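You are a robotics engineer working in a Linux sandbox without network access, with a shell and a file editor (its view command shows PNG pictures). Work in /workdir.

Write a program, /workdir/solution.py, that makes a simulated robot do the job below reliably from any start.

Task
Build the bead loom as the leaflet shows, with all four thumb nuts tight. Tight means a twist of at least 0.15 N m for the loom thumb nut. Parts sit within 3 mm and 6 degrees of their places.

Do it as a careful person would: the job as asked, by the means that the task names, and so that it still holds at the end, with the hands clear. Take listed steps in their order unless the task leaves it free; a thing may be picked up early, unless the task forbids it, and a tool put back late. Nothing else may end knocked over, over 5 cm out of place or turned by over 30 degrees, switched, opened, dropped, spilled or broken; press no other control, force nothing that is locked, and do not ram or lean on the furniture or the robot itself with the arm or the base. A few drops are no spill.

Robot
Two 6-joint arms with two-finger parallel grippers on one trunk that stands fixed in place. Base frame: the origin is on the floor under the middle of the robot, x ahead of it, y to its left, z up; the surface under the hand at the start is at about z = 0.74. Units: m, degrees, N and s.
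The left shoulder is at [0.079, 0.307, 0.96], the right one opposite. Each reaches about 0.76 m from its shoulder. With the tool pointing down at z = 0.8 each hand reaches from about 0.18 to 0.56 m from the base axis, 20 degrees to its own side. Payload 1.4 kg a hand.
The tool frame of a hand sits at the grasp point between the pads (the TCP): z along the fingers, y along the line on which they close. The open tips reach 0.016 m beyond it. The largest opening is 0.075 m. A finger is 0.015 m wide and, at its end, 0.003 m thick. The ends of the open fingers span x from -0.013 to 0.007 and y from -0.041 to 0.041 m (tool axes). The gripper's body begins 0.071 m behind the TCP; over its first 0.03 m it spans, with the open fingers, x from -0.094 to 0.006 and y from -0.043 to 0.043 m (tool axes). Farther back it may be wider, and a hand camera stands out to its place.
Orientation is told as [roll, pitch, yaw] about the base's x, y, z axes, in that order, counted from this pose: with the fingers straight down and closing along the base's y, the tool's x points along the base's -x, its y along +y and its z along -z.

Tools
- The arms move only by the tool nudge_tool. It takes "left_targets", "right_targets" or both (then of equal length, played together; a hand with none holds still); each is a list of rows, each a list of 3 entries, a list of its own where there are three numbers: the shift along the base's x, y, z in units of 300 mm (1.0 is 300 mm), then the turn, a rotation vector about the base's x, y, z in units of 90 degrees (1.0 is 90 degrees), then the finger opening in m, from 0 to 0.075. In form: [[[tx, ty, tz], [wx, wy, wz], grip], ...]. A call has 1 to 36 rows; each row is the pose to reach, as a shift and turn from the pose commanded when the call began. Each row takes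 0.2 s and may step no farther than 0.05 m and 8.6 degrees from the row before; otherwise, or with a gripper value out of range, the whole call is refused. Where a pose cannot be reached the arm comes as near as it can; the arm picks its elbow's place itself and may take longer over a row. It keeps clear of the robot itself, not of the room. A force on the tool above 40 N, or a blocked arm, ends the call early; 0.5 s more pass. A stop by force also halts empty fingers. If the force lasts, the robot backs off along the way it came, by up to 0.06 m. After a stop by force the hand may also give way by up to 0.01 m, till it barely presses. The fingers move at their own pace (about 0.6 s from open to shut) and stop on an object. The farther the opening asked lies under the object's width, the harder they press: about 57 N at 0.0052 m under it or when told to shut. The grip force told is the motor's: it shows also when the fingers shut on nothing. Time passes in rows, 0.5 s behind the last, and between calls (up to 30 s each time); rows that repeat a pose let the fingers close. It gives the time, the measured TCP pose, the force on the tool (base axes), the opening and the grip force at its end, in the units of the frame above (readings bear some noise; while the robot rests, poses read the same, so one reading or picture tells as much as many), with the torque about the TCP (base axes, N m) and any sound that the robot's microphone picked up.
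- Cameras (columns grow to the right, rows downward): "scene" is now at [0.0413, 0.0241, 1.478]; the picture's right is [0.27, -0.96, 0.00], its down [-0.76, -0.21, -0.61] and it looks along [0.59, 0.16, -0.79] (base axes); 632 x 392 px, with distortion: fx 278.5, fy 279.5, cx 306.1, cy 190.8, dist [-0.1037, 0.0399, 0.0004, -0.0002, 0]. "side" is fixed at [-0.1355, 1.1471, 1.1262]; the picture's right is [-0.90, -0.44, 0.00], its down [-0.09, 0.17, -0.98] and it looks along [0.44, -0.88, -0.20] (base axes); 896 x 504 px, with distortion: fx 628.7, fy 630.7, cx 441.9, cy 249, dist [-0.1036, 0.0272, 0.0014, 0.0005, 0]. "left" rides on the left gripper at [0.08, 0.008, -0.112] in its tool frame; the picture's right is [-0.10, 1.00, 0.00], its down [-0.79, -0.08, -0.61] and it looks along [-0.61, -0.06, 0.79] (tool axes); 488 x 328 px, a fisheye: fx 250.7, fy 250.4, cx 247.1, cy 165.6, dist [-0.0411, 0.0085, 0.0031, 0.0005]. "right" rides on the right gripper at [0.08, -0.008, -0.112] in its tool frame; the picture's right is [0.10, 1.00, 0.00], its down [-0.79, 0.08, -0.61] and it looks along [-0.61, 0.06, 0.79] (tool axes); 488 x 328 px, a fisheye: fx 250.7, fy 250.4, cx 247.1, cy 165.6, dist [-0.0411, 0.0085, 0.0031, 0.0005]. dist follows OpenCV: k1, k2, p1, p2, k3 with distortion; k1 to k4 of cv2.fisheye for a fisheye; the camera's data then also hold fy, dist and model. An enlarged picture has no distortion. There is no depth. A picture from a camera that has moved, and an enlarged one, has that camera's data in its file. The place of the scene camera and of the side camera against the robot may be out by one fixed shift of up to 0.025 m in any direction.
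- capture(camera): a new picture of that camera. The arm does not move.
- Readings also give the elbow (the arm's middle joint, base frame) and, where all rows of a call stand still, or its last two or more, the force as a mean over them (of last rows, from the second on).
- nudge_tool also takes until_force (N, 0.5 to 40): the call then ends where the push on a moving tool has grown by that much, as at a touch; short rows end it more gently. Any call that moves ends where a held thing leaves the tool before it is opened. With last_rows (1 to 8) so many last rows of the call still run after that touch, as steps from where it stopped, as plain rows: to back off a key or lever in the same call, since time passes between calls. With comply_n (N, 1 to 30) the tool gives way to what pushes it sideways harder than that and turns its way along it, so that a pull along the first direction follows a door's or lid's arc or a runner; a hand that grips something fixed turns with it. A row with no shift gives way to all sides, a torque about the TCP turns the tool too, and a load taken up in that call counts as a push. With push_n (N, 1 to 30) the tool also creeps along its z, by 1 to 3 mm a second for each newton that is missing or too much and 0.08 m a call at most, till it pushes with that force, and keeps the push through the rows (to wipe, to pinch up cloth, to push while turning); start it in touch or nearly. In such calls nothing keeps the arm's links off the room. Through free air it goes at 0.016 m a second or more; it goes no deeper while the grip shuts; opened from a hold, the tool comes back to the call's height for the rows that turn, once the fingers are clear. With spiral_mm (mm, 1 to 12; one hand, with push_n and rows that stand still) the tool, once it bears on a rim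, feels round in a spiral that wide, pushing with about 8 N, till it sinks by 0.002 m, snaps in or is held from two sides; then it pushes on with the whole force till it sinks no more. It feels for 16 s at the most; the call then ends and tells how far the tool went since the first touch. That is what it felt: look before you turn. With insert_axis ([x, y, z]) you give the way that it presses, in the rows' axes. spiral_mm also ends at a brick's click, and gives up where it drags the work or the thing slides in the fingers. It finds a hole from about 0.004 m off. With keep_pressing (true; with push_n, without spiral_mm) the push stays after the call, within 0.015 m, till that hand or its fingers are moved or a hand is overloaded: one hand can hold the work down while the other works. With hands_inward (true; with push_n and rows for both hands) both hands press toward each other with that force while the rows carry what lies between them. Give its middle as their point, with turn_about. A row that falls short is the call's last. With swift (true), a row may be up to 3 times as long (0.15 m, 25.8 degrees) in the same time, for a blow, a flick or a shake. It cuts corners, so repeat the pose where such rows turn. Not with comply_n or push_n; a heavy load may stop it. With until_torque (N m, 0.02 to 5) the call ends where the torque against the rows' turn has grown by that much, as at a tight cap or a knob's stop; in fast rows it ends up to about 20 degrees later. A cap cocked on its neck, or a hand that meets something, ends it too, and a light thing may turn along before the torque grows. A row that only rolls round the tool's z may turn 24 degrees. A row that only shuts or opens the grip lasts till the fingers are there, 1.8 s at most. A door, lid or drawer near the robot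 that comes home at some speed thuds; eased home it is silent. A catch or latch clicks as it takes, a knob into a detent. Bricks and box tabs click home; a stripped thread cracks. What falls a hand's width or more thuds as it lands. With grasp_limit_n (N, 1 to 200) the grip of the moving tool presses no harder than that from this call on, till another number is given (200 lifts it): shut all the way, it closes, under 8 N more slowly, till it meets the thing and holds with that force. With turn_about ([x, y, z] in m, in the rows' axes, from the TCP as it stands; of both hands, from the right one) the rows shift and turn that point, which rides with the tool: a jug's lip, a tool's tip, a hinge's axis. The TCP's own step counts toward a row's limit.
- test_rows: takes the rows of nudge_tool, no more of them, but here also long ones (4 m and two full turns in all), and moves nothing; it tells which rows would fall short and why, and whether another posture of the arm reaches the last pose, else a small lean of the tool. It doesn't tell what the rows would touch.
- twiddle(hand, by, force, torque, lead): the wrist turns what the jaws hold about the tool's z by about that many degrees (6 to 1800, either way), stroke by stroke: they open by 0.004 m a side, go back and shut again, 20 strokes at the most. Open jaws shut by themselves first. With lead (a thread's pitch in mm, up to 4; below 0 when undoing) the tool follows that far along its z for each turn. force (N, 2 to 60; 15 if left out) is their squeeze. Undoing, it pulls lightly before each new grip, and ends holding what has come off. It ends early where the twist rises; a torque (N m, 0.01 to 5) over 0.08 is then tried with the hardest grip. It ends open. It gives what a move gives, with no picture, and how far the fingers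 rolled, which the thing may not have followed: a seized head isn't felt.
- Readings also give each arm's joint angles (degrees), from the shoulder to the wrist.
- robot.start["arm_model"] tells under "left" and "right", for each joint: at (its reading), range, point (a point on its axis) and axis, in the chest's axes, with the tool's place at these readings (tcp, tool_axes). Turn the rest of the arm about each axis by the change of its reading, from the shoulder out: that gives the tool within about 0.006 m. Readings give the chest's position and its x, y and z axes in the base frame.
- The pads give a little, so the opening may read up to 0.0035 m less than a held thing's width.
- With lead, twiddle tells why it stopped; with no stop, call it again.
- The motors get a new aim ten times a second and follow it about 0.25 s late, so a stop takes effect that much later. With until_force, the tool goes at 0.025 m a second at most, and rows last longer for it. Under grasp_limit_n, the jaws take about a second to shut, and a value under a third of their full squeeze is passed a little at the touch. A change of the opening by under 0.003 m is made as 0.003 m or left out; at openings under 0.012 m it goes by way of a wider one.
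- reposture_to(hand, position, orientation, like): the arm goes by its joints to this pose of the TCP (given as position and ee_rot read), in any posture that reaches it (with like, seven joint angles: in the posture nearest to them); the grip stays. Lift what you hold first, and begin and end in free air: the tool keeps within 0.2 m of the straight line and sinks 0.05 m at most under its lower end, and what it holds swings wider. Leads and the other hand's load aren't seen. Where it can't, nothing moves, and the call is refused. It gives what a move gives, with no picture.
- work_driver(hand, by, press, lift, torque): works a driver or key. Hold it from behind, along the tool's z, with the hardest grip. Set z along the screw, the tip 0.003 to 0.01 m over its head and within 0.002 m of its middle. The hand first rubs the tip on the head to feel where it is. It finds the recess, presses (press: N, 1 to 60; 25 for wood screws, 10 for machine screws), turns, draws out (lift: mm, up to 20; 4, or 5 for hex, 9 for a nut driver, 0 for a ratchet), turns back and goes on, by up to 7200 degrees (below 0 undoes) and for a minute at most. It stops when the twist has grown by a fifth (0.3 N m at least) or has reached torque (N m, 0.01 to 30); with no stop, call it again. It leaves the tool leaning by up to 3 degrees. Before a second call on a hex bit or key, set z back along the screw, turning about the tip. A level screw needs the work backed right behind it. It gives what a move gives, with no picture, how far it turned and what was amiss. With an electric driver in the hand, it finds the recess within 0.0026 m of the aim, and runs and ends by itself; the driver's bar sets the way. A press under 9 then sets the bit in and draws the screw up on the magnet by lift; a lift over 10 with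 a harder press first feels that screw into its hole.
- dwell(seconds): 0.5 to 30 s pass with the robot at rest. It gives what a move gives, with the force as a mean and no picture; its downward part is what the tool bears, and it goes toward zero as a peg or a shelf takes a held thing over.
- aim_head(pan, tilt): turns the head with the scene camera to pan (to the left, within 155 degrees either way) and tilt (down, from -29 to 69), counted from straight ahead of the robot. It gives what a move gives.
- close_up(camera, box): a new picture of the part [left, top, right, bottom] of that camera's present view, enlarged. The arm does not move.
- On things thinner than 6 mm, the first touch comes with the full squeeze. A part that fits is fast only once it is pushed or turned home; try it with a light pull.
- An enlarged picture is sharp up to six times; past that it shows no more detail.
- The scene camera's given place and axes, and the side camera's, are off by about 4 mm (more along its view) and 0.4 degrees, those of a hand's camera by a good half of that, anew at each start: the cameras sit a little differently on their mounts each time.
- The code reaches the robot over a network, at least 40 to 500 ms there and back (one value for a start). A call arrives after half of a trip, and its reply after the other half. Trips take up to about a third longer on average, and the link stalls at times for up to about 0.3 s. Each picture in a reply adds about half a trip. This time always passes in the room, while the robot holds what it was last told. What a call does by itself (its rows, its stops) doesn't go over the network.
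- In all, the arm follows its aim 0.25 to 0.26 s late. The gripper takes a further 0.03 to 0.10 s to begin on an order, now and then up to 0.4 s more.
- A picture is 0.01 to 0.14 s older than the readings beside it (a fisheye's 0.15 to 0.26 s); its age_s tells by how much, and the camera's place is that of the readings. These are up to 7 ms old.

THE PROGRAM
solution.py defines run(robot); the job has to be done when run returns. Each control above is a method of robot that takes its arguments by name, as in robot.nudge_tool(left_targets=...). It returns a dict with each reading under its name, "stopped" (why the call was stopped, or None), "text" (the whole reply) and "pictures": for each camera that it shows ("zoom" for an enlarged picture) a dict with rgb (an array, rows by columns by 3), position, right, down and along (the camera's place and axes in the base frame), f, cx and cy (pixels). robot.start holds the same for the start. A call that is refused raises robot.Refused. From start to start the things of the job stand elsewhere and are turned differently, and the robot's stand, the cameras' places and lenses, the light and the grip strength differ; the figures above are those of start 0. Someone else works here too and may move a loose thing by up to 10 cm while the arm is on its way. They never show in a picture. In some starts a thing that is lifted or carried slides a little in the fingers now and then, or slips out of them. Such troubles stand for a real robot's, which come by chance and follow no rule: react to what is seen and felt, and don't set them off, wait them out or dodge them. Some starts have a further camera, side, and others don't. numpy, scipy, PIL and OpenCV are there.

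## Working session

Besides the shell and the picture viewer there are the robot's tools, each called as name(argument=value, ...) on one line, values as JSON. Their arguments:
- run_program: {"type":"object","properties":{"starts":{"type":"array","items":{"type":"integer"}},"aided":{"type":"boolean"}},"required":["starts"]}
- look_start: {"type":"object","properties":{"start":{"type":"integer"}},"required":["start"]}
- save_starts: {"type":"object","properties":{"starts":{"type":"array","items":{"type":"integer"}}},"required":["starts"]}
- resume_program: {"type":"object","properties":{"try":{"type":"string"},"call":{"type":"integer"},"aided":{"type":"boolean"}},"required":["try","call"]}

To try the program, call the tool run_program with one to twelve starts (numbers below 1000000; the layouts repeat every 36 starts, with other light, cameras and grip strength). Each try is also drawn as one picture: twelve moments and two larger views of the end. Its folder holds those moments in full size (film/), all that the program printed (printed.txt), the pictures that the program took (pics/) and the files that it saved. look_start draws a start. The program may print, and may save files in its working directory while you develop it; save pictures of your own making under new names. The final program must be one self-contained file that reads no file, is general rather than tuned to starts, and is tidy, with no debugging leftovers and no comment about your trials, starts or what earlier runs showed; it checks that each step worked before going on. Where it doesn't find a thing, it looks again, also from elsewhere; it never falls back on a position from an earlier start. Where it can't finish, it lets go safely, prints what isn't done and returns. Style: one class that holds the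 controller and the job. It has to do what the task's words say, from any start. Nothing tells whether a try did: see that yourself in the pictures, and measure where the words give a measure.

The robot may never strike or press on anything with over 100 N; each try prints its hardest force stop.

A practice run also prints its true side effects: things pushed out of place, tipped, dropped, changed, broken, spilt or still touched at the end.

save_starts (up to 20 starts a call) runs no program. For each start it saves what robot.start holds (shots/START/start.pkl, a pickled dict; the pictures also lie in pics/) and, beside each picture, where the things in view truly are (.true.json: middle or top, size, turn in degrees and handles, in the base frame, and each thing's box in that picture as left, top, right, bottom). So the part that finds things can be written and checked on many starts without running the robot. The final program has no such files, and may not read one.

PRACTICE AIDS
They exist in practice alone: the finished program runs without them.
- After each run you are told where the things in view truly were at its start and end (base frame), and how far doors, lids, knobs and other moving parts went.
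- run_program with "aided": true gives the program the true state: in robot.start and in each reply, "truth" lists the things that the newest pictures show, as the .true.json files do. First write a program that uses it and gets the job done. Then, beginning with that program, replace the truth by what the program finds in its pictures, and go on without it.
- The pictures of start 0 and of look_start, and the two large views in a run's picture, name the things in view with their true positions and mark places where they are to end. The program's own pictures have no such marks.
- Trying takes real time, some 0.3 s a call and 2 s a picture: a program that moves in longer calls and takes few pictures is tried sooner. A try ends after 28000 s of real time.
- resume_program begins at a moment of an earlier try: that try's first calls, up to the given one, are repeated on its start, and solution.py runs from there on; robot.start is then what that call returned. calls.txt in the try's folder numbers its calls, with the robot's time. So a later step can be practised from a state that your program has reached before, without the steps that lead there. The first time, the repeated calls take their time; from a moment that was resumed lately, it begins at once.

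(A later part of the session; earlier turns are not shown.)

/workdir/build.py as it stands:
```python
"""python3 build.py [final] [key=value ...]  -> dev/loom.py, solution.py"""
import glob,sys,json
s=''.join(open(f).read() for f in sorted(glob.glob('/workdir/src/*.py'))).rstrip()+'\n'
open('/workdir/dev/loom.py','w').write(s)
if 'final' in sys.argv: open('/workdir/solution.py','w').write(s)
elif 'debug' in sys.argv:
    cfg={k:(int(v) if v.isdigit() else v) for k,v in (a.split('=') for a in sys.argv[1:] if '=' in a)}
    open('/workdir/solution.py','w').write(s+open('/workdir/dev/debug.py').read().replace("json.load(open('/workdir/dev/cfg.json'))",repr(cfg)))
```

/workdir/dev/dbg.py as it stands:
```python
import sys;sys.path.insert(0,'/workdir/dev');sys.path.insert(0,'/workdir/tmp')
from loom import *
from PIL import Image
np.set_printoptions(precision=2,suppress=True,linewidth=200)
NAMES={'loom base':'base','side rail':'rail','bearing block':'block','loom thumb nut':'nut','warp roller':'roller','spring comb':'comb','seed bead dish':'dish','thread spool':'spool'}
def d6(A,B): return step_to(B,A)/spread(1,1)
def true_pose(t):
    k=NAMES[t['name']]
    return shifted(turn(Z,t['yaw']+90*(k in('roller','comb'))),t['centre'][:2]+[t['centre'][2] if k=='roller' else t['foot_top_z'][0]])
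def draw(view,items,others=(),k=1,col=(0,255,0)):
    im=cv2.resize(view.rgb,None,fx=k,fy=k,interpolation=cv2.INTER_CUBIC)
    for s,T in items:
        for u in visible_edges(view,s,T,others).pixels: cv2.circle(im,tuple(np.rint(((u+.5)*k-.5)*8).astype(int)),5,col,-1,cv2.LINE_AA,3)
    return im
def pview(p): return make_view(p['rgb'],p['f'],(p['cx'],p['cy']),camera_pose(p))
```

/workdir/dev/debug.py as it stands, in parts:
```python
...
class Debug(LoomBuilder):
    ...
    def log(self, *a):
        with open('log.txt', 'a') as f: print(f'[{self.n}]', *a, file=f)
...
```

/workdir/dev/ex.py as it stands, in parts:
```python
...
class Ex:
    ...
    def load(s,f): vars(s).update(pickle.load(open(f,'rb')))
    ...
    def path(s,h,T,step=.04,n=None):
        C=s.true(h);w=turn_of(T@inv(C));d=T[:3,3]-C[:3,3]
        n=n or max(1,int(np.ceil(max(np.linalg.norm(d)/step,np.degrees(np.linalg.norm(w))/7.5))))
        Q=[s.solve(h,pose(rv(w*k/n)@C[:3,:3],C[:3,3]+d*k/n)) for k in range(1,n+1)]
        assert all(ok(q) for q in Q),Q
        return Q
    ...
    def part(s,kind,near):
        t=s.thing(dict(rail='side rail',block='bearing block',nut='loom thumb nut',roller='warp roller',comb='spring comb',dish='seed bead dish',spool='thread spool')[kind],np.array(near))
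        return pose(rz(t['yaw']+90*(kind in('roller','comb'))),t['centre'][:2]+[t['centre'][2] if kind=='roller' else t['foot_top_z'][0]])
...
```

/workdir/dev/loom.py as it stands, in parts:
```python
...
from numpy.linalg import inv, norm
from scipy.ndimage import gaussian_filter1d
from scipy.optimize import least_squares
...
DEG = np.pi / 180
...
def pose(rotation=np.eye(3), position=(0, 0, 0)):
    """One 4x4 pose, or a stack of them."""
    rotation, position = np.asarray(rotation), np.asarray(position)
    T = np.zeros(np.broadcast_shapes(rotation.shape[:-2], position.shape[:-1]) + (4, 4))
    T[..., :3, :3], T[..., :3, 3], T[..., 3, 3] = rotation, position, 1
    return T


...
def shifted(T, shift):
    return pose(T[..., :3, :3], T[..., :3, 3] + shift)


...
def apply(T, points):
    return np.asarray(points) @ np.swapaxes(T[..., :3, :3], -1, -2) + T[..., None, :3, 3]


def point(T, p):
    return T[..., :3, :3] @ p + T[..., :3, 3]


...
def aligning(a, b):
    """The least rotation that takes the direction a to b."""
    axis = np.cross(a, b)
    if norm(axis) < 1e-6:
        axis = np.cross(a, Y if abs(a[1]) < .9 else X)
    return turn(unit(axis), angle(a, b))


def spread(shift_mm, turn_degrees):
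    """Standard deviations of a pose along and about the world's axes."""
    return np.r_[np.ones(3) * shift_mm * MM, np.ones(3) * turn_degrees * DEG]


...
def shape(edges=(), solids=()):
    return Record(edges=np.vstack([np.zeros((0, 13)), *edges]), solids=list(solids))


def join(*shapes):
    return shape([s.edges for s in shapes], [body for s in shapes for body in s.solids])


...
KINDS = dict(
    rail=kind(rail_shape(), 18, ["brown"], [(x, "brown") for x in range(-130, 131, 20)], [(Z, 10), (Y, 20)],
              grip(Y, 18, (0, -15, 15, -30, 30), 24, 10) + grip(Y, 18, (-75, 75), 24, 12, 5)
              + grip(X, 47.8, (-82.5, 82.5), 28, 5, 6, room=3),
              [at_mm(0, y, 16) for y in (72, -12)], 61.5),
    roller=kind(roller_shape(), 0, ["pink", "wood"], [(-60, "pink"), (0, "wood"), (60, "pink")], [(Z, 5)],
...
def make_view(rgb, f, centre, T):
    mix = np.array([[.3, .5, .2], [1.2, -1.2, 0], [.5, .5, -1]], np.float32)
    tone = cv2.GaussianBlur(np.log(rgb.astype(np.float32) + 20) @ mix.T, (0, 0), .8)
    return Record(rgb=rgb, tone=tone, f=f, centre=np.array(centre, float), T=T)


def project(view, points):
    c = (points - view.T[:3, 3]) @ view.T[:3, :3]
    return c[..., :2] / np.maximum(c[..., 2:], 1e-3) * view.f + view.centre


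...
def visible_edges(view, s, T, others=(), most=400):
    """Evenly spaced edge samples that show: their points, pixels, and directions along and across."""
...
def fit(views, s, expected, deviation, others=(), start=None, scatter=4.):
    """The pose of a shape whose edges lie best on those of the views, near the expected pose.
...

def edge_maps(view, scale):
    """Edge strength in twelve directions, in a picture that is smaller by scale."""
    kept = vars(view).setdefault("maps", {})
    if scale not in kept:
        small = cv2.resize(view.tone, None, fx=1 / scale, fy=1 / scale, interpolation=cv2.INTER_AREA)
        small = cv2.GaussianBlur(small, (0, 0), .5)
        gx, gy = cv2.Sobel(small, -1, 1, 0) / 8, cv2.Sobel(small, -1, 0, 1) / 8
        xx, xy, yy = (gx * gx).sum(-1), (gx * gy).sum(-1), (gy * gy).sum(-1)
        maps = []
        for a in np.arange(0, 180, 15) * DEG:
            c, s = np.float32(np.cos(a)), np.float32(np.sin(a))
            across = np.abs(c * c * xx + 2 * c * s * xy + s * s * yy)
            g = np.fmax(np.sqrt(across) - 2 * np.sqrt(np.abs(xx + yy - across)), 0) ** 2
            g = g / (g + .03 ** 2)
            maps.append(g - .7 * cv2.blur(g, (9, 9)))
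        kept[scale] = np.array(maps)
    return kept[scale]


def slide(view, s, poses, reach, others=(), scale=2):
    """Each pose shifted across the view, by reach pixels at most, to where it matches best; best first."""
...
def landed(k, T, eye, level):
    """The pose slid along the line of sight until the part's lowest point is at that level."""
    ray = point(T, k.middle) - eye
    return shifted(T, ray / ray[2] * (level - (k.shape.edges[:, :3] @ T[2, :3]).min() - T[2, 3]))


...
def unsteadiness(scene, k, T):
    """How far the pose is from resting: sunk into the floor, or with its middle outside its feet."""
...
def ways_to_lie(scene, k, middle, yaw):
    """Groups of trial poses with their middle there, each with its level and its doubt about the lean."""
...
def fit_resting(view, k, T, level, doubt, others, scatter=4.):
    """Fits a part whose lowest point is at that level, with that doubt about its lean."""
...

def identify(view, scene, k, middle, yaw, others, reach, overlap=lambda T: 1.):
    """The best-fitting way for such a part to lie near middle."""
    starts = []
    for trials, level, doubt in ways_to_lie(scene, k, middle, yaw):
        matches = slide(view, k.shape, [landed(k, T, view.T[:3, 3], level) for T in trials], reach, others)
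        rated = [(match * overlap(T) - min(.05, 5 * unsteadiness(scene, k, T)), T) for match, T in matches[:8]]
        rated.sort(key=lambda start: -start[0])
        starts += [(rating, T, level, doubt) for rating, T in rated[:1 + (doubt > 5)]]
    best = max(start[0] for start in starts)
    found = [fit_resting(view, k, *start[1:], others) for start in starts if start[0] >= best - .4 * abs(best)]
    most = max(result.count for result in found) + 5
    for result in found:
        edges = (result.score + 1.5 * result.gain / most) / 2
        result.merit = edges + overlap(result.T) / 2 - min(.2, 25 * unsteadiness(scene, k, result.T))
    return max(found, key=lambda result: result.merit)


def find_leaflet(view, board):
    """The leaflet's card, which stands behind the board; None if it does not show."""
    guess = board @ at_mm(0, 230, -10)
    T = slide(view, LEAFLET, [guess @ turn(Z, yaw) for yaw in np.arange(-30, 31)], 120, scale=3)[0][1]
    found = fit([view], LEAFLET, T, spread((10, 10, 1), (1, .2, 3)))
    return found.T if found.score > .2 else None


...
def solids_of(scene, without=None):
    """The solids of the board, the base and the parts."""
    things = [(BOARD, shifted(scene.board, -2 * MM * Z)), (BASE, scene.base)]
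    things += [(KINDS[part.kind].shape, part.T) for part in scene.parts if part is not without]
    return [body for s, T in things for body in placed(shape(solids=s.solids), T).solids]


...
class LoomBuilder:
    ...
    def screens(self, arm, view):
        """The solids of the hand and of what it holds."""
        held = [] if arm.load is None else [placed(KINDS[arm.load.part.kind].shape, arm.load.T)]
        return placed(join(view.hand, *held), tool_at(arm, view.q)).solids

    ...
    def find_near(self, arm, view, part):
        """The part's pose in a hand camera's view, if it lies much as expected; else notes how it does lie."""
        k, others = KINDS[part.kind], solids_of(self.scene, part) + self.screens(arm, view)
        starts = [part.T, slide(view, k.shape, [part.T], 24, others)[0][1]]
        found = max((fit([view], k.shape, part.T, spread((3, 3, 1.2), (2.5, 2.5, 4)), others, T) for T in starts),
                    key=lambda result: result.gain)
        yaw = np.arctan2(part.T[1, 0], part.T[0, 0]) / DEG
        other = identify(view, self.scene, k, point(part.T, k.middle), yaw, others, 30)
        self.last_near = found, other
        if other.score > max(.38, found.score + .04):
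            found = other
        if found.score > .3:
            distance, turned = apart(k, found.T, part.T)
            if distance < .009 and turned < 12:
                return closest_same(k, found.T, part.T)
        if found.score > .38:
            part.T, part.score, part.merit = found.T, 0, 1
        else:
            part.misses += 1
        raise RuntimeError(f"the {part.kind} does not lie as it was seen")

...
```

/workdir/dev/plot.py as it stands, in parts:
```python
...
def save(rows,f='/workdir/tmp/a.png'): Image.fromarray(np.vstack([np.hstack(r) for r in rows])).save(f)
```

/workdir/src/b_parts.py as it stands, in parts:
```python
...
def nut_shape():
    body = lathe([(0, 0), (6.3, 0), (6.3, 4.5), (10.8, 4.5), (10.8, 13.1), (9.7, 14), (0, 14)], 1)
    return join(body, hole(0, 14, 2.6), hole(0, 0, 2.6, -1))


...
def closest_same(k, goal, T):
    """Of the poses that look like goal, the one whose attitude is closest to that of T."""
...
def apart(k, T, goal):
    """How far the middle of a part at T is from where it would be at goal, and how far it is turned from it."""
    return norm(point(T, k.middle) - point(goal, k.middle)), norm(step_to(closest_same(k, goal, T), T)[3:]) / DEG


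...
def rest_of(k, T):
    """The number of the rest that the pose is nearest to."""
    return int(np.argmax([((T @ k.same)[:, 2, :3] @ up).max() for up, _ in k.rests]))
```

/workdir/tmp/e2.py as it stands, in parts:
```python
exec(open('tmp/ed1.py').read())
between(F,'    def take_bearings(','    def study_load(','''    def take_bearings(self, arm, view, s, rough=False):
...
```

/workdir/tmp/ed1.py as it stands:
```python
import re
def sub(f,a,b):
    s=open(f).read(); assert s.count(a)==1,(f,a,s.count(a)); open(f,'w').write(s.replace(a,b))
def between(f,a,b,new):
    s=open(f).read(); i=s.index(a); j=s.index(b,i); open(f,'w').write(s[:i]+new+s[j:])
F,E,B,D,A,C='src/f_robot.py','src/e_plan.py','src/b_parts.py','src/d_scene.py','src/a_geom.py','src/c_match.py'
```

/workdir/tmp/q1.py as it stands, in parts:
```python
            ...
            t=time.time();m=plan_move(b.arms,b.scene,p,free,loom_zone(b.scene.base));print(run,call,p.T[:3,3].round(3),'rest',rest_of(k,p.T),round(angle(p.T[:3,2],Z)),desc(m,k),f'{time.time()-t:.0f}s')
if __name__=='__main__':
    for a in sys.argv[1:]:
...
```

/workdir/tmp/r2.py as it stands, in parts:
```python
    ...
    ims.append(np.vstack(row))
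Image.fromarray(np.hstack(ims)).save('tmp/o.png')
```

```bash
cd /workdir; cat > tmp/r4.py <<'EOF'
import sys;sys.path.insert(0,'dev')
from dbg import *
import pickle,time
def window_of(view,k,middle):
    u=project(view,middle);r=1.35*k.size*view.f/norm(middle-view.T[:3,3])+4
    low=np.maximum(u-r,0).astype(int);high=np.minimum(u+r,view.tone.shape[1::-1]).astype(int)
    tone=view.tone[low[1]:high[1],low[0]:high[0]]
    g=np.hypot(*np.gradient(tone,axis=(0,1))).sum(-1)
    F=np.dstack([tone,np.log(g+.01)/5])
    rows,cols=np.indices(g.shape);ok=np.isfinite(F).all(-1)&(np.hypot(cols+low[0]-u[0],rows+low[1]-u[1])<r)
    return Record(low=low,F=F[ok].astype(float),ok=ok)
def disorder(view,k,T,W,others=()):
    e=visible_edges(view,k.shape,T,others,9999)
    lines=np.ones(W.ok.shape,np.uint8)
    seg=np.rint((e.pixels[:,None]-W.low+e.along[:,None]*[[-3],[3]])*8).astype(np.int32)
    cv2.polylines(lines,seg,False,0,2,cv2.LINE_8,3)
    n,lab=cv2.connectedComponents(lines,connectivity=4);W.lab=lab;lab=lab[W.ok]
    total=0;C0=np.cov(W.F.T)
    for i in range(n):
        f=W.F[lab==i]
        if len(f): 
            d=f-f.mean(0);total+=len(f)*np.linalg.slogdet((d.T@d+6*C0)/(len(f)+6)+np.eye(4)*.015**2)[1]
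    return total/len(lab)-np.linalg.slogdet(C0+np.eye(4)*.015**2)[1]
if __name__=='__main__':
  for D in pickle.load(open(sys.argv[1],'rb')):
    if D.kind not in sys.argv[2]: continue
    v=make_view(D.rgb,D.f,D.centre,D.T);k=KINDS[D.kind];S=D.scene;p=D.part;others=solids_of(S,p)+D.screens
    f=max((fit([v],k.shape,p.T,spread((3,3,1.2),(2.5,2.5,4)),others,T) for T in [p.T,slide(v,k.shape,[p.T],24,others)[0][1]]),key=lambda r:r.gain)
    if f.score<.3: continue
    t=time.time();mid=point(f.T,k.middle);W=window_of(v,k,mid);best={}
    for trials,level,doubt in ways_to_lie(S,k,mid,np.arctan2(p.T[1,0],p.T[0,0])/DEG):
        ms=slide(v,k.shape,[landed(k,T,v.T[:3,3],level) for T in trials],10,others)[:24]
        ms=sorted(ms,key=lambda m:disorder(v,k,m[1],W))[:2]
        for _,T in ms:
            r=fit_resting(v,k,T,level,doubt,others,2);r.d=disorder(v,k,r.T,W);i=rest_of(k,r.T)
            if i not in best or r.d<best[i].d: best[i]=r
    d0=disorder(v,k,f.T,W);b=min(best.values(),key=lambda r:r.d)
    print(D.name[1:].replace('_start','/'),D.kind,rest_of(k,f.T),'s%.2f d%.2f |'%(f.score,d0),' '.join('%d:%+.2f(%.2f)'%(i,best[i].d-d0,best[i].score) for i in sorted(best)),'** %.0fdeg'%apart(k,b.T,f.T)[1] if apart(k,b.T,f.T)[1]>12 else '',flush=True)
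EOF
export OMP_NUM_THREADS=1 OPENBLAS_NUM_THREADS=1; (python3 tmp/r4.py tmp/nearB.pkl nut > tmp/o1.txt &) ; time python3 tmp/r4.py tmp/nearA.pkl nut; sleep 5; cat tmp/o1.txt
```

```text
24/13:38 nut 0 s0.51 d-4.74 | 0:+0.01(0.51) 1:+0.46(0.36) 2:+1.48(0.27) 3:+0.55(0.36) 
24/13:407 nut 0 s0.53 d-4.93 | 0:-0.01(0.53) 1:+0.75(0.36) 2:+1.74(0.28) 3:+0.82(0.37) 
24/13:524 nut 0 s0.58 d-5.37 | 0:+0.00(0.58) 1:+1.13(0.37) 2:+1.99(0.29) 3:+1.10(0.41) 
24/13:631 nut 0 s0.53 d-5.41 | 0:+0.00(0.53) 1:+1.33(0.37) 2:+1.99(0.28) 3:+0.91(0.39) 
24/13:722 nut 0 s0.52 d-5.16 | 0:-0.01(0.52) 1:+1.26(0.34) 2:+2.29(0.28) 3:+0.87(0.37) 
24/16:434 nut 0 s0.52 d-5.17 | 0:+0.02(0.52) 1:+1.17(0.36) 2:+2.16(0.27) 3:+0.95(0.38) 
24/16:541 nut 0 s0.63 d-6.31 | 0:-0.01(0.63) 1:+1.69(0.46) 2:+1.80(0.37) 3:+1.47(0.42) 
24/16:642 nut 0 s0.52 d-5.01 | 0:-0.01(0.52) 1:+0.81(0.36) 2:+1.75(0.27) 3:+0.72(0.37) 
24/16:737 nut 0 s0.48 d-5.03 | 0:-0.02(0.48) 1:+0.74(0.36) 2:+2.27(0.26) 3:+1.01(0.36) 
24/19:379 nut 0 s0.49 d-3.95 | 0:+0.01(0.49) 1:+0.61(0.39) 2:+0.89(0.29) 3:+0.78(0.35) 
24/19:485 nut 0 s0.54 d-5.28 | 0:+0.01(0.54) 1:+1.18(0.36) 2:+2.31(0.29) 3:+1.08(0.38) 
24/19:577 nut 0 s0.53 d-5.11 | 0:+0.01(0.53) 1:+1.01(0.36) 2:+1.86(0.29) 3:+0.86(0.38) 
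24/19:669 nut 1 s0.54 d-4.15 | 0:+1.15(0.35) 1:-0.01(0.54) 2:+1.15(0.32) 3:+1.06(0.38) 
24/19:684 nut 1 s0.51 d-4.21 | 0:+1.16(0.33) 1:-0.02(0.51) 2:+1.13(0.32) 3:+1.06(0.37) 
24/19:699 nut 1 s0.51 d-3.17 | 0:+0.24(0.48) 1:-0.02(0.51) 2:+2.12(0.25) 3:+0.35(0.41) 
24/19:714 nut 1 s0.48 d-3.18 | 0:+0.27(0.46) 1:+0.02(0.48) 2:+0.58(0.38) 3:+0.33(0.40) 
24/3:459 nut 0 s0.53 d-5.29 | 0:-0.00(0.53) 1:+0.85(0.38) 2:+1.99(0.29) 3:+0.82(0.39) 
24/3:553 nut 0 s0.52 d-5.01 | 0:-0.03(0.52) 1:+1.02(0.36) 2:+1.63(0.27) 3:+0.86(0.35) 
24/3:681 nut 0 s0.54 d-5.21 | 0:-0.01(0.54) 1:+0.95(0.36) 2:+1.83(0.28) 3:+0.81(0.37) 
24/3:697 nut 0 s0.42 d-4.90 | 0:+0.02(0.43) 1:-1.02(0.45) 2:+1.10(0.27) 3:-0.02(0.37) ** 45deg
24/3:795 nut 0 s0.35 d-3.37 | 0:+0.09(0.36) 1:-0.56(0.36) 2:-0.93(0.33) 3:+0.43(0.29) ** 91deg
24/3:822 nut 2 s0.39 d-3.64 | 0:+0.78(0.28) 1:+0.48(0.29) 2:-0.26(0.43) 3:+0.89(0.31) 
24/3:842 nut 0 s0.58 d-5.41 | 0:-0.32(0.61) 1:+1.15(0.39) 2:+2.03(0.29) 3:+0.91(0.42) 
24/4:334 nut 0 s0.62 d-4.38 | 0:-0.00(0.62) 1:+1.04(0.50) 2:+1.49(0.39) 3:+1.11(0.39) 
24/4:424 nut 0 s0.51 d-5.13 | 0:-0.00(0.50) 1:+1.46(0.47) 2:+1.70(0.28) 3:+0.89(0.37) 
24/4:526 nut 0 s0.49 d-5.06 | 0:+0.00(0.49) 1:+0.89(0.35) 2:+1.68(0.28) 3:+0.75(0.37) 
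24/4:622 nut 2 s0.53 d-3.64 | 0:+0.96(0.45) 1:+0.76(0.33) 2:-0.07(0.53) 3:+0.80(0.36) 
24/5:574 nut 0 s0.50 d-5.05 | 0:-0.01(0.50) 1:+1.11(0.37) 2:+2.27(0.27) 3:+1.37(0.36) 
24/5:670 nut 0 s0.62 d-5.92 | 0:+0.00(0.62) 1:+1.62(0.38) 2:+2.59(0.29) 3:+1.46(0.43) 
24/5:768 nut 0 s0.55 d-5.35 | 0:+0.01(0.55) 1:+1.02(0.37) 2:+2.04(0.29) 3:+0.92(0.40) 
24/5:863 nut 3 s0.51 d-4.59 | 0:-0.62(0.65) 1:+0.55(0.43) 2:+2.05(0.30) 3:+0.26(0.52) ** 180deg
24/5:887 nut 2 s0.45 d-5.31 | 0:+2.96(0.31) 1:+1.30(0.33) 2:+0.01(0.46) 3:+1.41(0.32) 
24/5:909 nut 0 s0.44 d-4.96 | 0:-0.94(0.63) 1:-0.19(0.41) 2:+2.03(0.32) 3:-0.03(0.46) ** 22deg
24/5:1000 nut 0 s0.58 d-4.85 | 0:-1.23(0.63) 1:+0.17(0.38) 2:+1.25(0.31) 3:+0.15(0.41) ** 21deg
24/5:1094 nut 0 s0.38 d-4.23 | 0:-0.95(0.53) 1:+0.04(0.36) 2:+1.03(0.26) 3:-0.10(0.37) ** 22deg
24/5:1186 nut 0 s0.54 d-4.30 | 0:-1.21(0.66) 1:+0.22(0.42) 2:+0.82(0.33) 3:+0.00(0.48) ** 21deg
24/5:1277 nut 0 s0.56 d-5.43 | 0:+0.01(0.56) 1:+1.18(0.37) 2:+2.23(0.28) 3:+1.00(0.39) 
24/8:90 nut 0 s0.56 d-3.91 | 0:-0.26(0.58) 1:+0.81(0.47) 2:+0.71(0.38) 3:+0.56(0.41) 
24/8:607 nut 0 s0.56 d-5.41 | 0:+0.00(0.56) 1:+1.08(0.37) 2:+1.82(0.29) 3:+1.03(0.38) 
24/8:703 nut 0 s0.54 d-4.80 | 0:-0.00(0.54) 1:+0.74(0.37) 2:+1.49(0.28) 3:+0.72(0.37) 
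24/8:801 nut 0 s0.52 d-5.17 | 0:+0.00(0.52) 1:+1.15(0.34) 2:+1.84(0.28) 3:+1.02(0.37) 
24/8:899 nut 0 s0.54 d-4.86 | 0:-0.00(0.54) 1:+0.58(0.40) 2:+1.75(0.29) 3:+0.66(0.40) 
19/0:358 nut 0 s0.60 d-6.36 | 0:-0.00(0.60) 1:+1.57(0.46) 2:+1.69(0.36) 3:+1.20(0.40) 
19/0:430 nut 0 s0.61 d-6.77 | 0:-0.01(0.61) 1:+1.73(0.45) 2:+2.04(0.36) 3:+1.32(0.40) 
19/0:540 nut 0 s0.55 d-4.91 | 0:-0.00(0.55) 1:+1.24(0.43) 2:+1.27(0.34) 3:+1.06(0.37) 
19/0:660 nut 0 s0.58 d-5.50 | 0:+0.01(0.58) 1:+1.15(0.38) 2:+2.25(0.29) 3:+1.19(0.40) 
19/0:755 nut 0 s0.58 d-5.43 | 0:+0.00(0.58) 1:+1.01(0.37) 2:+1.96(0.29) 3:+1.08(0.40) 
19/0:814 nut 0 s0.56 d-5.41 | 0:-0.03(0.56) 1:+1.13(0.37) 2:+2.27(0.28) 3:+0.96(0.38) 
19/0:881 nut 0 s0.58 d-5.52 | 0:+0.04(0.58) 1:+1.22(0.38) 2:+2.13(0.29) 3:+1.02(0.41) 
19/2:426 nut 0 s0.62 d-5.91 | 0:-0.00(0.62) 1:+1.38(0.45) 2:+1.95(0.32) 3:+1.32(0.42) 
19/2:521 nut 0 s0.58 d-5.27 | 0:-0.01(0.58) 1:+1.51(0.38) 2:+2.58(0.29) 3:+1.24(0.41) 
19/2:623 nut 0 s0.55 d-5.21 | 0:+0.00(0.55) 1:+0.94(0.37) 2:+1.99(0.27) 3:+1.04(0.39) 
19/2:715 nut 0 s0.50 d-4.71 | 0:+0.00(0.50) 1:+0.77(0.39) 2:+0.94(0.34) 3:+0.87(0.36) 
19/3:388 nut 0 s0.52 d-5.19 | 0:+0.01(0.52) 1:+0.96(0.37) 2:+1.82(0.27) 3:+0.84(0.37) 
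20/0:390 nut 0 s0.59 d-5.46 | 0:+0.02(0.59) 1:+1.16(0.36) 2:+2.16(0.28) 3:+1.30(0.41) 
20/0:484 nut 0 s0.59 d-6.02 | 0:+0.02(0.59) 1:+1.06(0.40) 2:+0.95(0.37) 3:+0.80(0.46) 
20/0:579 nut 0 s0.54 d-5.47 | 0:+0.00(0.54) 1:+1.04(0.37) 2:+2.20(0.28) 3:+1.17(0.38) 
20/0:668 nut 0 s0.54 d-5.24 | 0:+0.00(0.54) 1:+1.10(0.35) 2:+1.91(0.28) 3:+0.93(0.39) 
20/1:418 nut 0 s0.56 d-4.98 | 0:-0.01(0.56) 1:+1.06(0.36) 2:+2.41(0.27) 3:+0.93(0.39) 
20/1:514 nut 0 s0.58 d-6.07 | 0:+0.01(0.58) 1:+1.44(0.46) 2:+1.62(0.37) 3:+1.36(0.41) 
20/1:616 nut 0 s0.53 d-5.04 | 0:+0.01(0.53) 1:+0.99(0.36) 2:+1.82(0.28) 3:+0.89(0.38) 
20/1:733 nut 0 s0.53 d-5.03 | 0:-0.00(0.53) 1:+0.75(0.36) 2:+1.88(0.26) 3:+1.06(0.38) 
20/3:476 nut 0 s0.53 d-5.20 | 0:-0.00(0.53) 1:+0.92(0.36) 2:+1.84(0.29) 3:+0.76(0.39) 
20/3:569 nut 0 s0.53 d-5.18 | 0:-0.04(0.53) 1:+1.07(0.37) 2:+1.18(0.31) 3:+0.88(0.37) 
20/3:670 nut 0 s0.52 d-5.15 | 0:+0.01(0.52) 1:+0.97(0.36) 2:+1.78(0.28) 3:+0.84(0.37) 
20/3:763 nut 2 s0.43 d-3.88 | 0:+0.99(0.28) 1:+0.67(0.30) 2:-0.02(0.44) 3:+0.81(0.28) 
20/4:366 nut 0 s0.51 d-4.99 | 0:+0.00(0.51) 1:+0.94(0.34) 2:+1.71(0.28) 3:+0.74(0.37) 
20/4:460 nut 0 s0.60 d-4.45 | 0:-0.02(0.61) 1:+1.00(0.48) 2:+1.65(0.34) 3:+1.22(0.39) 
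20/4:571 nut 0 s0.50 d-5.18 | 0:-0.01(0.50) 1:+1.06(0.34) 2:+1.82(0.28) 3:+0.85(0.36) 
20/4:681 nut 2 s0.40 d-3.20 | 0:+0.45(0.32) 1:+0.04(0.43) 2:+0.00(0.43) 3:+0.37(0.28) 
20/4:695 nut 3 s0.50 d-5.21 | 0:-0.36(0.62) 1:+0.65(0.41) 2:+2.26(0.31) 3:+0.05(0.51) ** 180deg
20/4:721 nut 2 s0.48 d-5.34 | 0:+1.69(0.31) 1:+0.80(0.35) 2:+0.03(0.48) 3:+3.82(0.30) 
20/5:555 nut 0 s0.50 d-5.02 | 0:-0.03(0.50) 1:+1.14(0.34) 2:+2.19(0.26) 3:+1.25(0.35) 
20/5:656 nut 0 s0.62 d-5.88 | 0:+0.01(0.62) 1:+1.65(0.38) 2:+2.58(0.28) 3:+1.39(0.42) 
20/5:751 nut 0 s0.55 d-5.30 | 0:-0.01(0.55) 1:+1.00(0.38) 2:+2.02(0.29) 3:+0.98(0.39) 
20/5:845 nut 3 s0.51 d-4.51 | 0:-0.81(0.65) 1:+0.37(0.43) 2:+1.82(0.30) 3:+0.02(0.51) ** 179deg
20/5:874 nut 2 s0.45 d-4.62 | 0:+3.04(0.27) 1:+0.87(0.33) 2:-0.04(0.44) 3:+2.42(0.28) 
20/6:65 nut 0 s0.53 d-5.38 | 0:+0.01(0.53) 1:+0.91(0.37) 2:+1.72(0.29) 3:+0.83(0.38) 
20/6:421 nut 0 s0.55 d-5.52 | 0:-0.01(0.55) 1:+1.02(0.37) 2:+1.96(0.28) 3:+1.05(0.39) 
20/6:519 nut 0 s0.59 d-6.02 | 0:-0.01(0.59) 1:+1.65(0.37) 2:+1.90(0.30) 3:+1.25(0.40) 
20/6:618 nut 0 s0.62 d-5.75 | 0:+0.01(0.62) 1:+1.48(0.38) 2:+2.29(0.30) 3:+1.46(0.42) 
20/6:715 nut 0 s0.56 d-5.49 | 0:+0.00(0.56) 1:+1.33(0.35) 2:+2.20(0.28) 3:+1.04(0.38) 
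20/7:437 nut 0 s0.58 d-5.29 | 0:-0.00(0.58) 1:+1.04(0.40) 2:+1.98(0.30) 3:+1.08(0.42) 
20/7:531 nut 0 s0.62 d-6.29 | 0:-0.01(0.62) 1:+1.60(0.47) 2:+1.81(0.33) 3:+1.39(0.41) 
20/7:629 nut 0 s0.57 d-5.48 | 0:+0.00(0.57) 1:+0.98(0.41) 2:+2.01(0.29) 3:+1.05(0.41) 
20/7:722 nut 0 s0.54 d-4.83 | 0:-0.00(0.54) 1:+1.18(0.37) 2:+1.24(0.32) 3:+1.01(0.37) 
20/8:91 nut 0 s0.56 d-3.93 | 0:-0.30(0.59) 1:+0.81(0.47) 2:+0.74(0.38) 3:+0.56(0.41) 
real	0m30.177s
user	0m29.172s
sys	0m0.842s
```

```bash
cd /workdir; python3 - <<'EOF'
exec(open('tmp/ed1.py').read())
sub(B,"(6.3, 4.5), (10.8, 4.5), (10.8, 13.1)","(6.3, 4.5), (9.7, 4.5), (10.8, 5.4), (10.8, 13.1)")
EOF
python3 build.py; cat > tmp/r5.py <<'EOF'
import sys;sys.path.insert(0,'dev')
from dbg import *
from r4 import *
A=pickle.load(open('tmp/nearA.pkl','rb'))+pickle.load(open('tmp/nearB.pkl','rb'));ims=[]
for D in A:
    if D.name[1:].replace('_start','/') not in sys.argv[1:]: continue
    v=make_view(D.rgb,D.f,D.centre,D.T);k=KINDS[D.kind];S=D.scene;p=D.part;others=solids_of(S,p)+D.screens
    f=max((fit([v],k.shape,p.T,spread((3,3,1.2),(2.5,2.5,4)),others,T) for T in [p.T,slide(v,k.shape,[p.T],24,others)[0][1]]),key=lambda r:r.gain)
    W=window_of(v,k,point(f.T,k.middle));d=disorder(v,k,f.T,W);h,w=W.ok.shape;z=5
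    im=cv2.resize(v.rgb[W.low[1]:W.low[1]+h,W.low[0]:W.low[0]+w],None,fx=z,fy=z,interpolation=cv2.INTER_CUBIC);im2=im.copy()
    for u in visible_edges(v,k.shape,f.T,[]).pixels: cv2.circle(im2,tuple(((u-W.low+.5)*z).astype(int).tolist()),2,(0,255,0),-1)
    cv2.putText(im2,'%.2f %.2f'%(f.score,d),(5,20),0,.6,(255,0,0),2)
    ims.append(np.vstack([cv2.resize(x,(330,330)) for x in (im,im2)]))
Image.fromarray(np.hstack(ims)).save('tmp/o.png')
EOF
python3 tmp/r5.py 24/5:863 20/4:695 24/5:887 24/4:622 24/13:524
```

```text
(no output)
```

View /workdir/tmp/o.png

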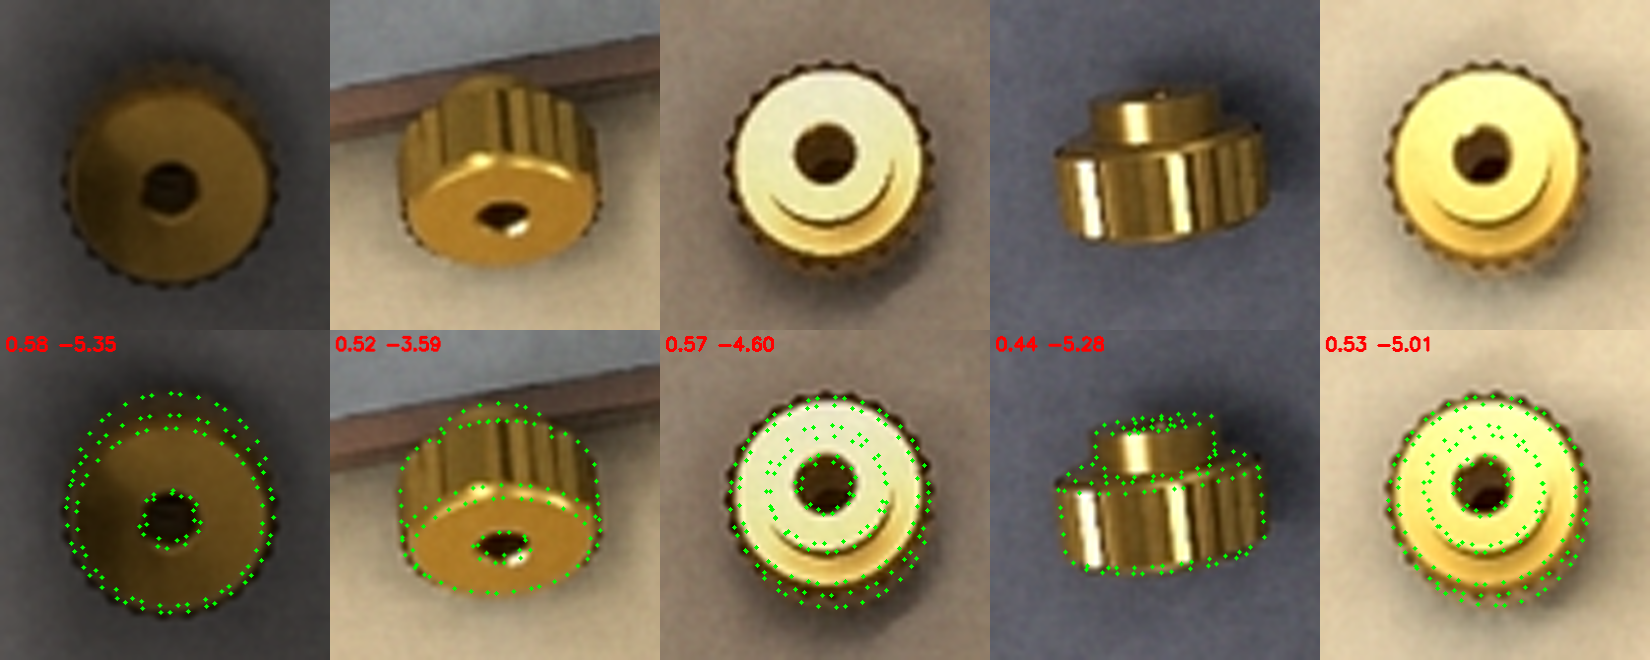

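```bash
cd /workdir; cat > tmp/r6.py <<'EOF'
import sys;sys.path.insert(0,'dev')
from dbg import *
import r4
from r4 import window_of,pickle
def disorder2(view,k,T,W,mode):
    e=visible_edges(view,k.shape,T,(),9999)
    lines=np.ones(W.ok.shape,np.uint8)
    seg=np.rint((e.pixels[:,None]-W.low+e.along[:,None]*[[-3],[3]])*8).astype(np.int32)
    cv2.polylines(lines,seg,False,0,1 if mode in(0,1) else 2,cv2.LINE_8,3)
    _,near=cv2.distanceTransformWithLabels(1-lines,cv2.DIST_L2,3,labelType=cv2.DIST_LABEL_CCOMP)
    n,lab=cv2.connectedComponents(lines,connectivity=4)
    from scipy.ndimage import distance_transform_edt
    near=lab[tuple(distance_transform_edt(lab==0,return_distances=False,return_indices=True))][W.ok];lab=lab[W.ok]
    F=W.F[:,:3] if mode==0 else W.F;m=F.shape[1];C0=np.cov(F.T);I=np.eye(m)*.015**2
    def cost(f,x):
        mu=f.mean(0);d=f-mu;C=(d.T@d+6*C0)/(len(f)+6)+I
        return np.linalg.slogdet(C)[1]+(((x-mu)@inv(C))*(x-mu)).sum(1)
    c=np.zeros(len(F))
    for i in np.unique(near): c[near==i]=cost(F[(near if mode<2 else lab)==i] if (lab==i).any() else F[near==i],F[near==i])
    if mode==2: c[lab==0]=np.minimum(c[lab==0],cost(F[lab==0],F[lab==0]))
    if mode==3:
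        b=cost(F[lab==0],F[lab==0]);w=b<c[lab==0]
        c[lab==0]=np.minimum(c[lab==0],cost(F[lab==0][w],F[lab==0]))
    return c.mean()-np.linalg.slogdet(C0+I)[1]-m
if __name__=='__main__':
  out=[]
  for D in pickle.load(open(sys.argv[1],'rb')):
    if D.kind not in sys.argv[2]: continue
    v=make_view(D.rgb,D.f,D.centre,D.T);k=KINDS[D.kind];S=D.scene;p=D.part;others=solids_of(S,p)+D.screens
    f=max((fit([v],k.shape,p.T,spread((3,3,1.2),(2.5,2.5,4)),others,T) for T in [p.T,slide(v,k.shape,[p.T],24,others)[0][1]]),key=lambda r:r.gain)
    if f.score<.3: continue
    mid=point(f.T,k.middle);W=window_of(v,k,mid);C=[f]
    for trials,level,doubt in ways_to_lie(S,k,mid,np.arctan2(p.T[1,0],p.T[0,0])/DEG):
        ms=slide(v,k.shape,[landed(k,T,v.T[:3,3],level) for T in trials],10,others)[:24]
        ms=sorted(ms,key=lambda m:r4.disorder(v,k,m[1],W))[:2]
        C+=[fit_resting(v,k,T,level,doubt,others,2) for _,T in ms]
    out.append((D.name[1:].replace('_start','/'),D.kind,[(rest_of(k,r.T),apart(k,r.T,f.T)[1],r.score,r.gain,r4.disorder(v,k,r.T,W),*[disorder2(v,k,r.T,W,m) for m in range(4)],unsteadiness(S,k,r.T)) for r in C]))
  pickle.dump(out,open(sys.argv[1]+'.res','wb'))
EOF
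cat > tmp/r7.py <<'EOF'
import pickle,numpy as np
np.set_printoptions(precision=2,suppress=True,linewidth=200)
R=pickle.load(open('tmp/nearA.pkl.res','rb'))+pickle.load(open('tmp/nearB.pkl.res','rb'))
truth={'24/3:697':1,'24/3:795':2}
for kind in ('nut','dish','spool','block'):
  M=[]
  for name,k,C in R:
    if k!=kind: continue
    C=np.array(C);t=truth.get(name,C[0,0]);good=C[:,0]==t
    if good.all(): continue
    m=C[~good,4:9].min(0)-C[good,4:9].min(0);M.append(m)
    if t or m.min()<.05: print(name,k,int(t),m,int(C[~good][C[~good,7].argmin(),0]))
  if M: print(kind,len(M),np.percentile(M,[5,25,50],axis=0))
EOF
export OMP_NUM_THREADS=1 OPENBLAS_NUM_THREADS=1; (python3 tmp/r6.py tmp/nearB.pkl nut,dish,spool,block > tmp/o1.txt &) ; time python3 tmp/r6.py tmp/nearA.pkl nut,dish,spool,block; sleep 25; python3 tmp/r7.py
```

```text
24/19:669 nut 1 [ 1.04  0.03 -0.01  0.44  0.3 ] 3
24/19:684 nut 1 [1.14 0.12 0.14 0.64 0.53] 3
24/19:699 nut 1 [0.22 0.14 0.16 0.36 0.3 ] 3
24/19:714 nut 1 [0.19 0.13 0.12 0.48 0.49] 3
24/3:697 nut 1 [0.98 0.74 0.78 1.13 1.27] 3
24/3:795 nut 2 [ 0.18  0.17  0.2  -0.06 -0.13] 1
24/3:822 nut 2 [0.76 0.14 0.13 0.45 0.45] 1
24/4:622 nut 2 [0.85 0.4  0.39 0.75 0.67] 3
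24/5:863 nut 3 [-0.48  0.27  0.34 -0.09 -0.02] 0
24/5:887 nut 2 [1.   0.44 0.46 0.78 0.88] 1
20/3:763 nut 2 [0.71 0.09 0.07 0.16 0.12] 3
20/4:681 nut 2 [-0.04 -0.08 -0.11 -0.08 -0.08] 1
20/4:695 nut 3 [-0.57 -0.01  0.04 -0.13  0.02] 0
20/4:721 nut 2 [ 0.81 -0.14 -0.18  0.46  0.41] 1
20/5:845 nut 3 [-0.46  0.12  0.16 -0.09 -0.02] 0
20/5:874 nut 2 [1.1  0.05 0.   0.85 0.87] 1
nut 87 [[0.18 0.06 0.05 0.   0.05]
 [0.87 0.24 0.26 0.62 0.48]
 [0.99 0.36 0.39 0.75 0.59]]
24/13:813 dish 0 [0.26 0.09 0.09 0.12 0.04] 1
dish 19 [[0.24 0.35 0.34 0.15 0.18]
 [0.42 0.52 0.51 0.4  0.45]
 [0.73 0.8  0.88 0.91 0.96]]
spool 27 [[2.45 1.89 1.98 2.46 2.48]
 [2.93 2.32 2.58 3.   3.03]
 [3.19 2.59 2.85 3.36 3.37]]
24/16:375 block 1 [1.08 0.84 0.88 1.19 1.16] 0
24/16:392 block 1 [2.07 1.84 2.03 2.44 2.41] 0
24/5:365 block 0 [-0.31 -0.84 -0.75 -0.67 -0.66] 2
24/8:563 block 1 [0.78 0.37 0.35 0.82 0.83] 0
24/9:324 block 0 [-0.13 -0.39 -0.36 -0.33 -0.32] 1
24/9:365 block 0 [ 0.04 -0.17 -0.26 -0.13 -0.14] 2
20/5:354 block 0 [ 0.49 -0.02  0.02  0.27  0.24] 2
20/5:456 block 0 [-0.29 -0.83 -0.74 -0.69 -0.69] 2
20/5:527 block 0 [ 0.24 -0.33 -0.24 -0.03 -0.05] 2
20/8:556 block 1 [ 0.14 -0.06  0.02  0.05  0.06] 2
block 40 [[-0.14 -0.41 -0.38 -0.35 -0.34]
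 [ 0.4   0.11  0.17  0.34  0.34]
 [ 0.57  0.33  0.38  0.55  0.56]]
real	1m17.733s
user	1m16.706s
sys	0m0.630s
```

```bash
cd /workdir; cat > tmp/e3.py <<'EOF'
exec(open('tmp/ed1.py').read())
sub(A,"from scipy.ndimage import gaussian_filter1d","from scipy.ndimage import distance_transform_edt, gaussian_filter1d")
sub(C,'''def edge_maps(''','''def unevenness(view, s, T, middle, size):
    """How much the picture around middle varies within the areas that the shape's edges mark off.

    Unlike a fit's score, this grows with each edge of the picture that the pose leaves unexplained.
    """
    centre, half = project(view, middle), int(1.2 * size * view.f / norm(middle - view.T[:3, 3])) + 3
    tone = cv2.getRectSubPix(view.tone, (2 * half + 1,) * 2, centre.tolist())
    looks = np.dstack([tone, np.log(np.hypot(*np.gradient(tone, axis=(0, 1))).sum(-1) + .01) / 5])
    edges, overall = visible_edges(view, s, T), np.cov(looks.reshape(-1, 4).T)
    strokes = np.rint((edges.pixels[:, None] - centre + half + edges.along[:, None] * [[-3], [3]]) * 8).astype(np.int32)
    total = 0
    for thickness, weight in ((1, .8), (2, .2)):
        blank = cv2.polylines(np.ones(tone.shape[:2], np.uint8), strokes, False, 0, thickness, shift=3)
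        areas = cv2.connectedComponents(blank, connectivity=4)[1]
        if thickness == 1:
            areas = areas[tuple(distance_transform_edt(areas == 0, return_distances=False, return_indices=True))]
        for area in np.unique(areas):
            own = looks[areas == area] - looks[areas == area].mean(0)
            scatter = (own.T @ own + 6 * overall) / (len(own) + 6) + np.eye(4) * .015 ** 2
            total += weight * len(own) * np.linalg.slogdet(scatter)[1]
    return total / areas.size


def edge_maps(''')
between(D,'def identify(','def find_leaflet','''def identify(view, scene, k, middle, yaw, others, reach, agreement, favourite=None):
    """The best-fitting way for such a part to lie near middle; agreement is a second opinion on each pose."""
    starts = []
    for trials, level, doubt in ways_to_lie(scene, k, middle, yaw):
        matches = slide(view, k.shape, [landed(k, T, view.T[:3, 3], level) for T in trials], reach, others)
        rated = [(match * agreement(T) - min(.05, 5 * unsteadiness(scene, k, T)), T) for match, T in matches[:14]]
        rated.sort(key=lambda start: -start[0])
        starts += [(rating, T, level, doubt) for rating, T in rated[:1 + (doubt > 5)]]
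    best = max(start[0] for start in starts)
    found = [fit_resting(view, k, *start[1:], others) for start in starts if start[0] >= best - .4 * abs(best)]
    found += [favourite] * (favourite is not None)
    most = max(result.count for result in found) + 5
    for result in found:
        edges = (result.score + 1.5 * result.gain / most) / 2
        result.merit = edges + agreement(result.T) / 2 - min(.2, 25 * unsteadiness(scene, k, result.T))
    return max(found, key=lambda result: result.merit + .05 * (result is favourite))


def examine(view, scene, part, screens):
    """How a part lies according to a close view."""
    k, others = KINDS[part.kind], solids_of(scene, part) + screens
    starts = [part.T, slide(view, k.shape, [part.T], 24, others)[0][1]]
    found = max((fit([view], k.shape, part.T, spread((3, 3, 1.2), (2.5, 2.5, 4)), others, T) for T in starts),
                key=lambda result: result.gain)
    middle, yaw = point(found.T, k.middle), np.arctan2(part.T[1, 0], part.T[0, 0]) / DEG
    if found.score < .3 or k.round_about is not Z:
        return identify(view, scene, k, middle, yaw, others, 30, lambda T: 1, found)
    usual = unevenness(view, k.shape, found.T, middle, k.size)
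    return identify(view, scene, k, middle, yaw, others, 12,
                    lambda T: np.exp(2 * (usual - unevenness(view, k.shape, T, middle, k.size))), found)


''')
between(F,'''        k, others = KINDS[part.kind], solids_of(self.scene, part) + self.screens(arm, view)
''','''        if found.score > .38:''','''        k, found = KINDS[part.kind], examine(view, self.scene, part, self.screens(arm, view))
        distance, turned = apart(k, found.T, part.T)
        if found.score > .3 and distance < .009 and turned < 12:
            return closest_same(k, found.T, part.T)
''')
sub(F,"if found.score > .38:\n            part.T","if found.score > .32:\n            part.T")
EOF
python3 tmp/e3.py; python3 build.py; cat > tmp/r8.py <<'EOF'
import sys;sys.path.insert(0,'dev')
from dbg import *
import pickle,time
truth={'24/3:697':1,'24/3:795':2};n=0;t=time.time()
for D in pickle.load(open(sys.argv[1],'rb')):
    v=make_view(D.rgb,D.f,D.centre,D.T);k=KINDS[D.kind];S=D.scene;p=D.part;name=D.name[1:].replace('_start','/')
    T0=p.T;f=examine(v,S,p,D.screens);d=apart(k,f.T,T0);r0=rest_of(k,T0);n+=1;msg=''
    if D.kind=='nut' and f.score>.3 and (r0 or n%3==0):
        for up,_ in (k.rests[0],k.rests[3]):
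            T=aligning(up,Z);T=shifted(T,point(f.T,k.middle)-point(T,k.middle));T=shifted(T,Z*(apply(f.T,k.shape.edges[:,:3])[:,2].min()-apply(T,k.shape.edges[:,:3])[:,2].min()))
            p.T=T;g=examine(v,S,p,D.screens)
            if apart(k,g.T,f.T)[1]>12: msg+=' from %d -> %d (%.0f)'%(rest_of(k,T),rest_of(k,g.T),apart(k,g.T,f.T)[1])
    if d[1]>6 or d[0]>.005 or msg: print(name,D.kind,r0,'->',rest_of(k,f.T),'s%.2f %.0fmm %.0fdeg'%(f.score,d[0]*1000,d[1]),msg,flush=True)
print(n,time.time()-t)
EOF
export OMP_NUM_THREADS=1 OPENBLAS_NUM_THREADS=1; (python3 tmp/r8.py tmp/nearB.pkl > tmp/o1.txt &) ; python3 tmp/r8.py tmp/nearA.pkl; sleep 25; cat tmp/o1.txt
```

```text
24/19:669 nut 1 -> 1 s0.54 1mm 9deg 
24/19:684 nut 1 -> 1 s0.50 2mm 16deg  from 3 -> 1 (17)
24/19:729 nut 1 -> 1 s0.15 25mm 99deg 
24/3:553 nut 0 -> 0 s0.52 11mm 0deg 
24/3:697 nut 0 -> 1 s0.46 2mm 45deg 
24/3:795 nut 0 -> 2 s0.31 4mm 90deg  from 0 -> 1 (45) from 3 -> 1 (45)
24/3:822 nut 2 -> 2 s0.43 10mm 1deg  from 0 -> 1 (127) from 3 -> 1 (127)
24/3:842 nut 0 -> 0 s0.61 1mm 11deg 
24/5:863 nut 3 -> 3 s0.57 1mm 0deg  from 0 -> 0 (180)
24/5:887 nut 2 -> 2 s0.44 2mm 1deg  from 3 -> 1 (114)
24/5:909 nut 0 -> 0 s0.64 3mm 22deg 
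24/5:1000 nut 0 -> 0 s0.63 2mm 22deg 
24/5:1094 nut 0 -> 0 s0.54 2mm 22deg 
24/5:1186 nut 0 -> 0 s0.66 4mm 22deg 
24/8:90 nut 0 -> 0 s0.58 1mm 10deg 
24/9:38 dish 0 -> 0 s0.56 3mm 21deg 
80 63.473471879959106
19/2:715 nut 0 -> 0 s0.51 10mm 0deg 
20/3:569 nut 0 -> 0 s0.52 11mm 0deg 
20/4:460 nut 0 -> 0 s0.56 10mm 0deg 
20/4:681 nut 2 -> 2 s0.42 0mm 2deg  from 0 -> 2 (46) from 3 -> 1 (101)
20/4:695 nut 3 -> 0 s0.62 2mm 180deg 
20/4:721 nut 2 -> 2 s0.47 0mm 0deg  from 3 -> 1 (133)
20/5:845 nut 3 -> 0 s0.66 2mm 180deg 
20/6:519 nut 0 -> 0 s0.58 1mm 0deg  from 0 -> 3 (180)
20/7:722 nut 0 -> 0 s0.55 11mm 0deg 
20/8:91 nut 0 -> 0 s0.58 1mm 9deg 
97 60.109960317611694
```

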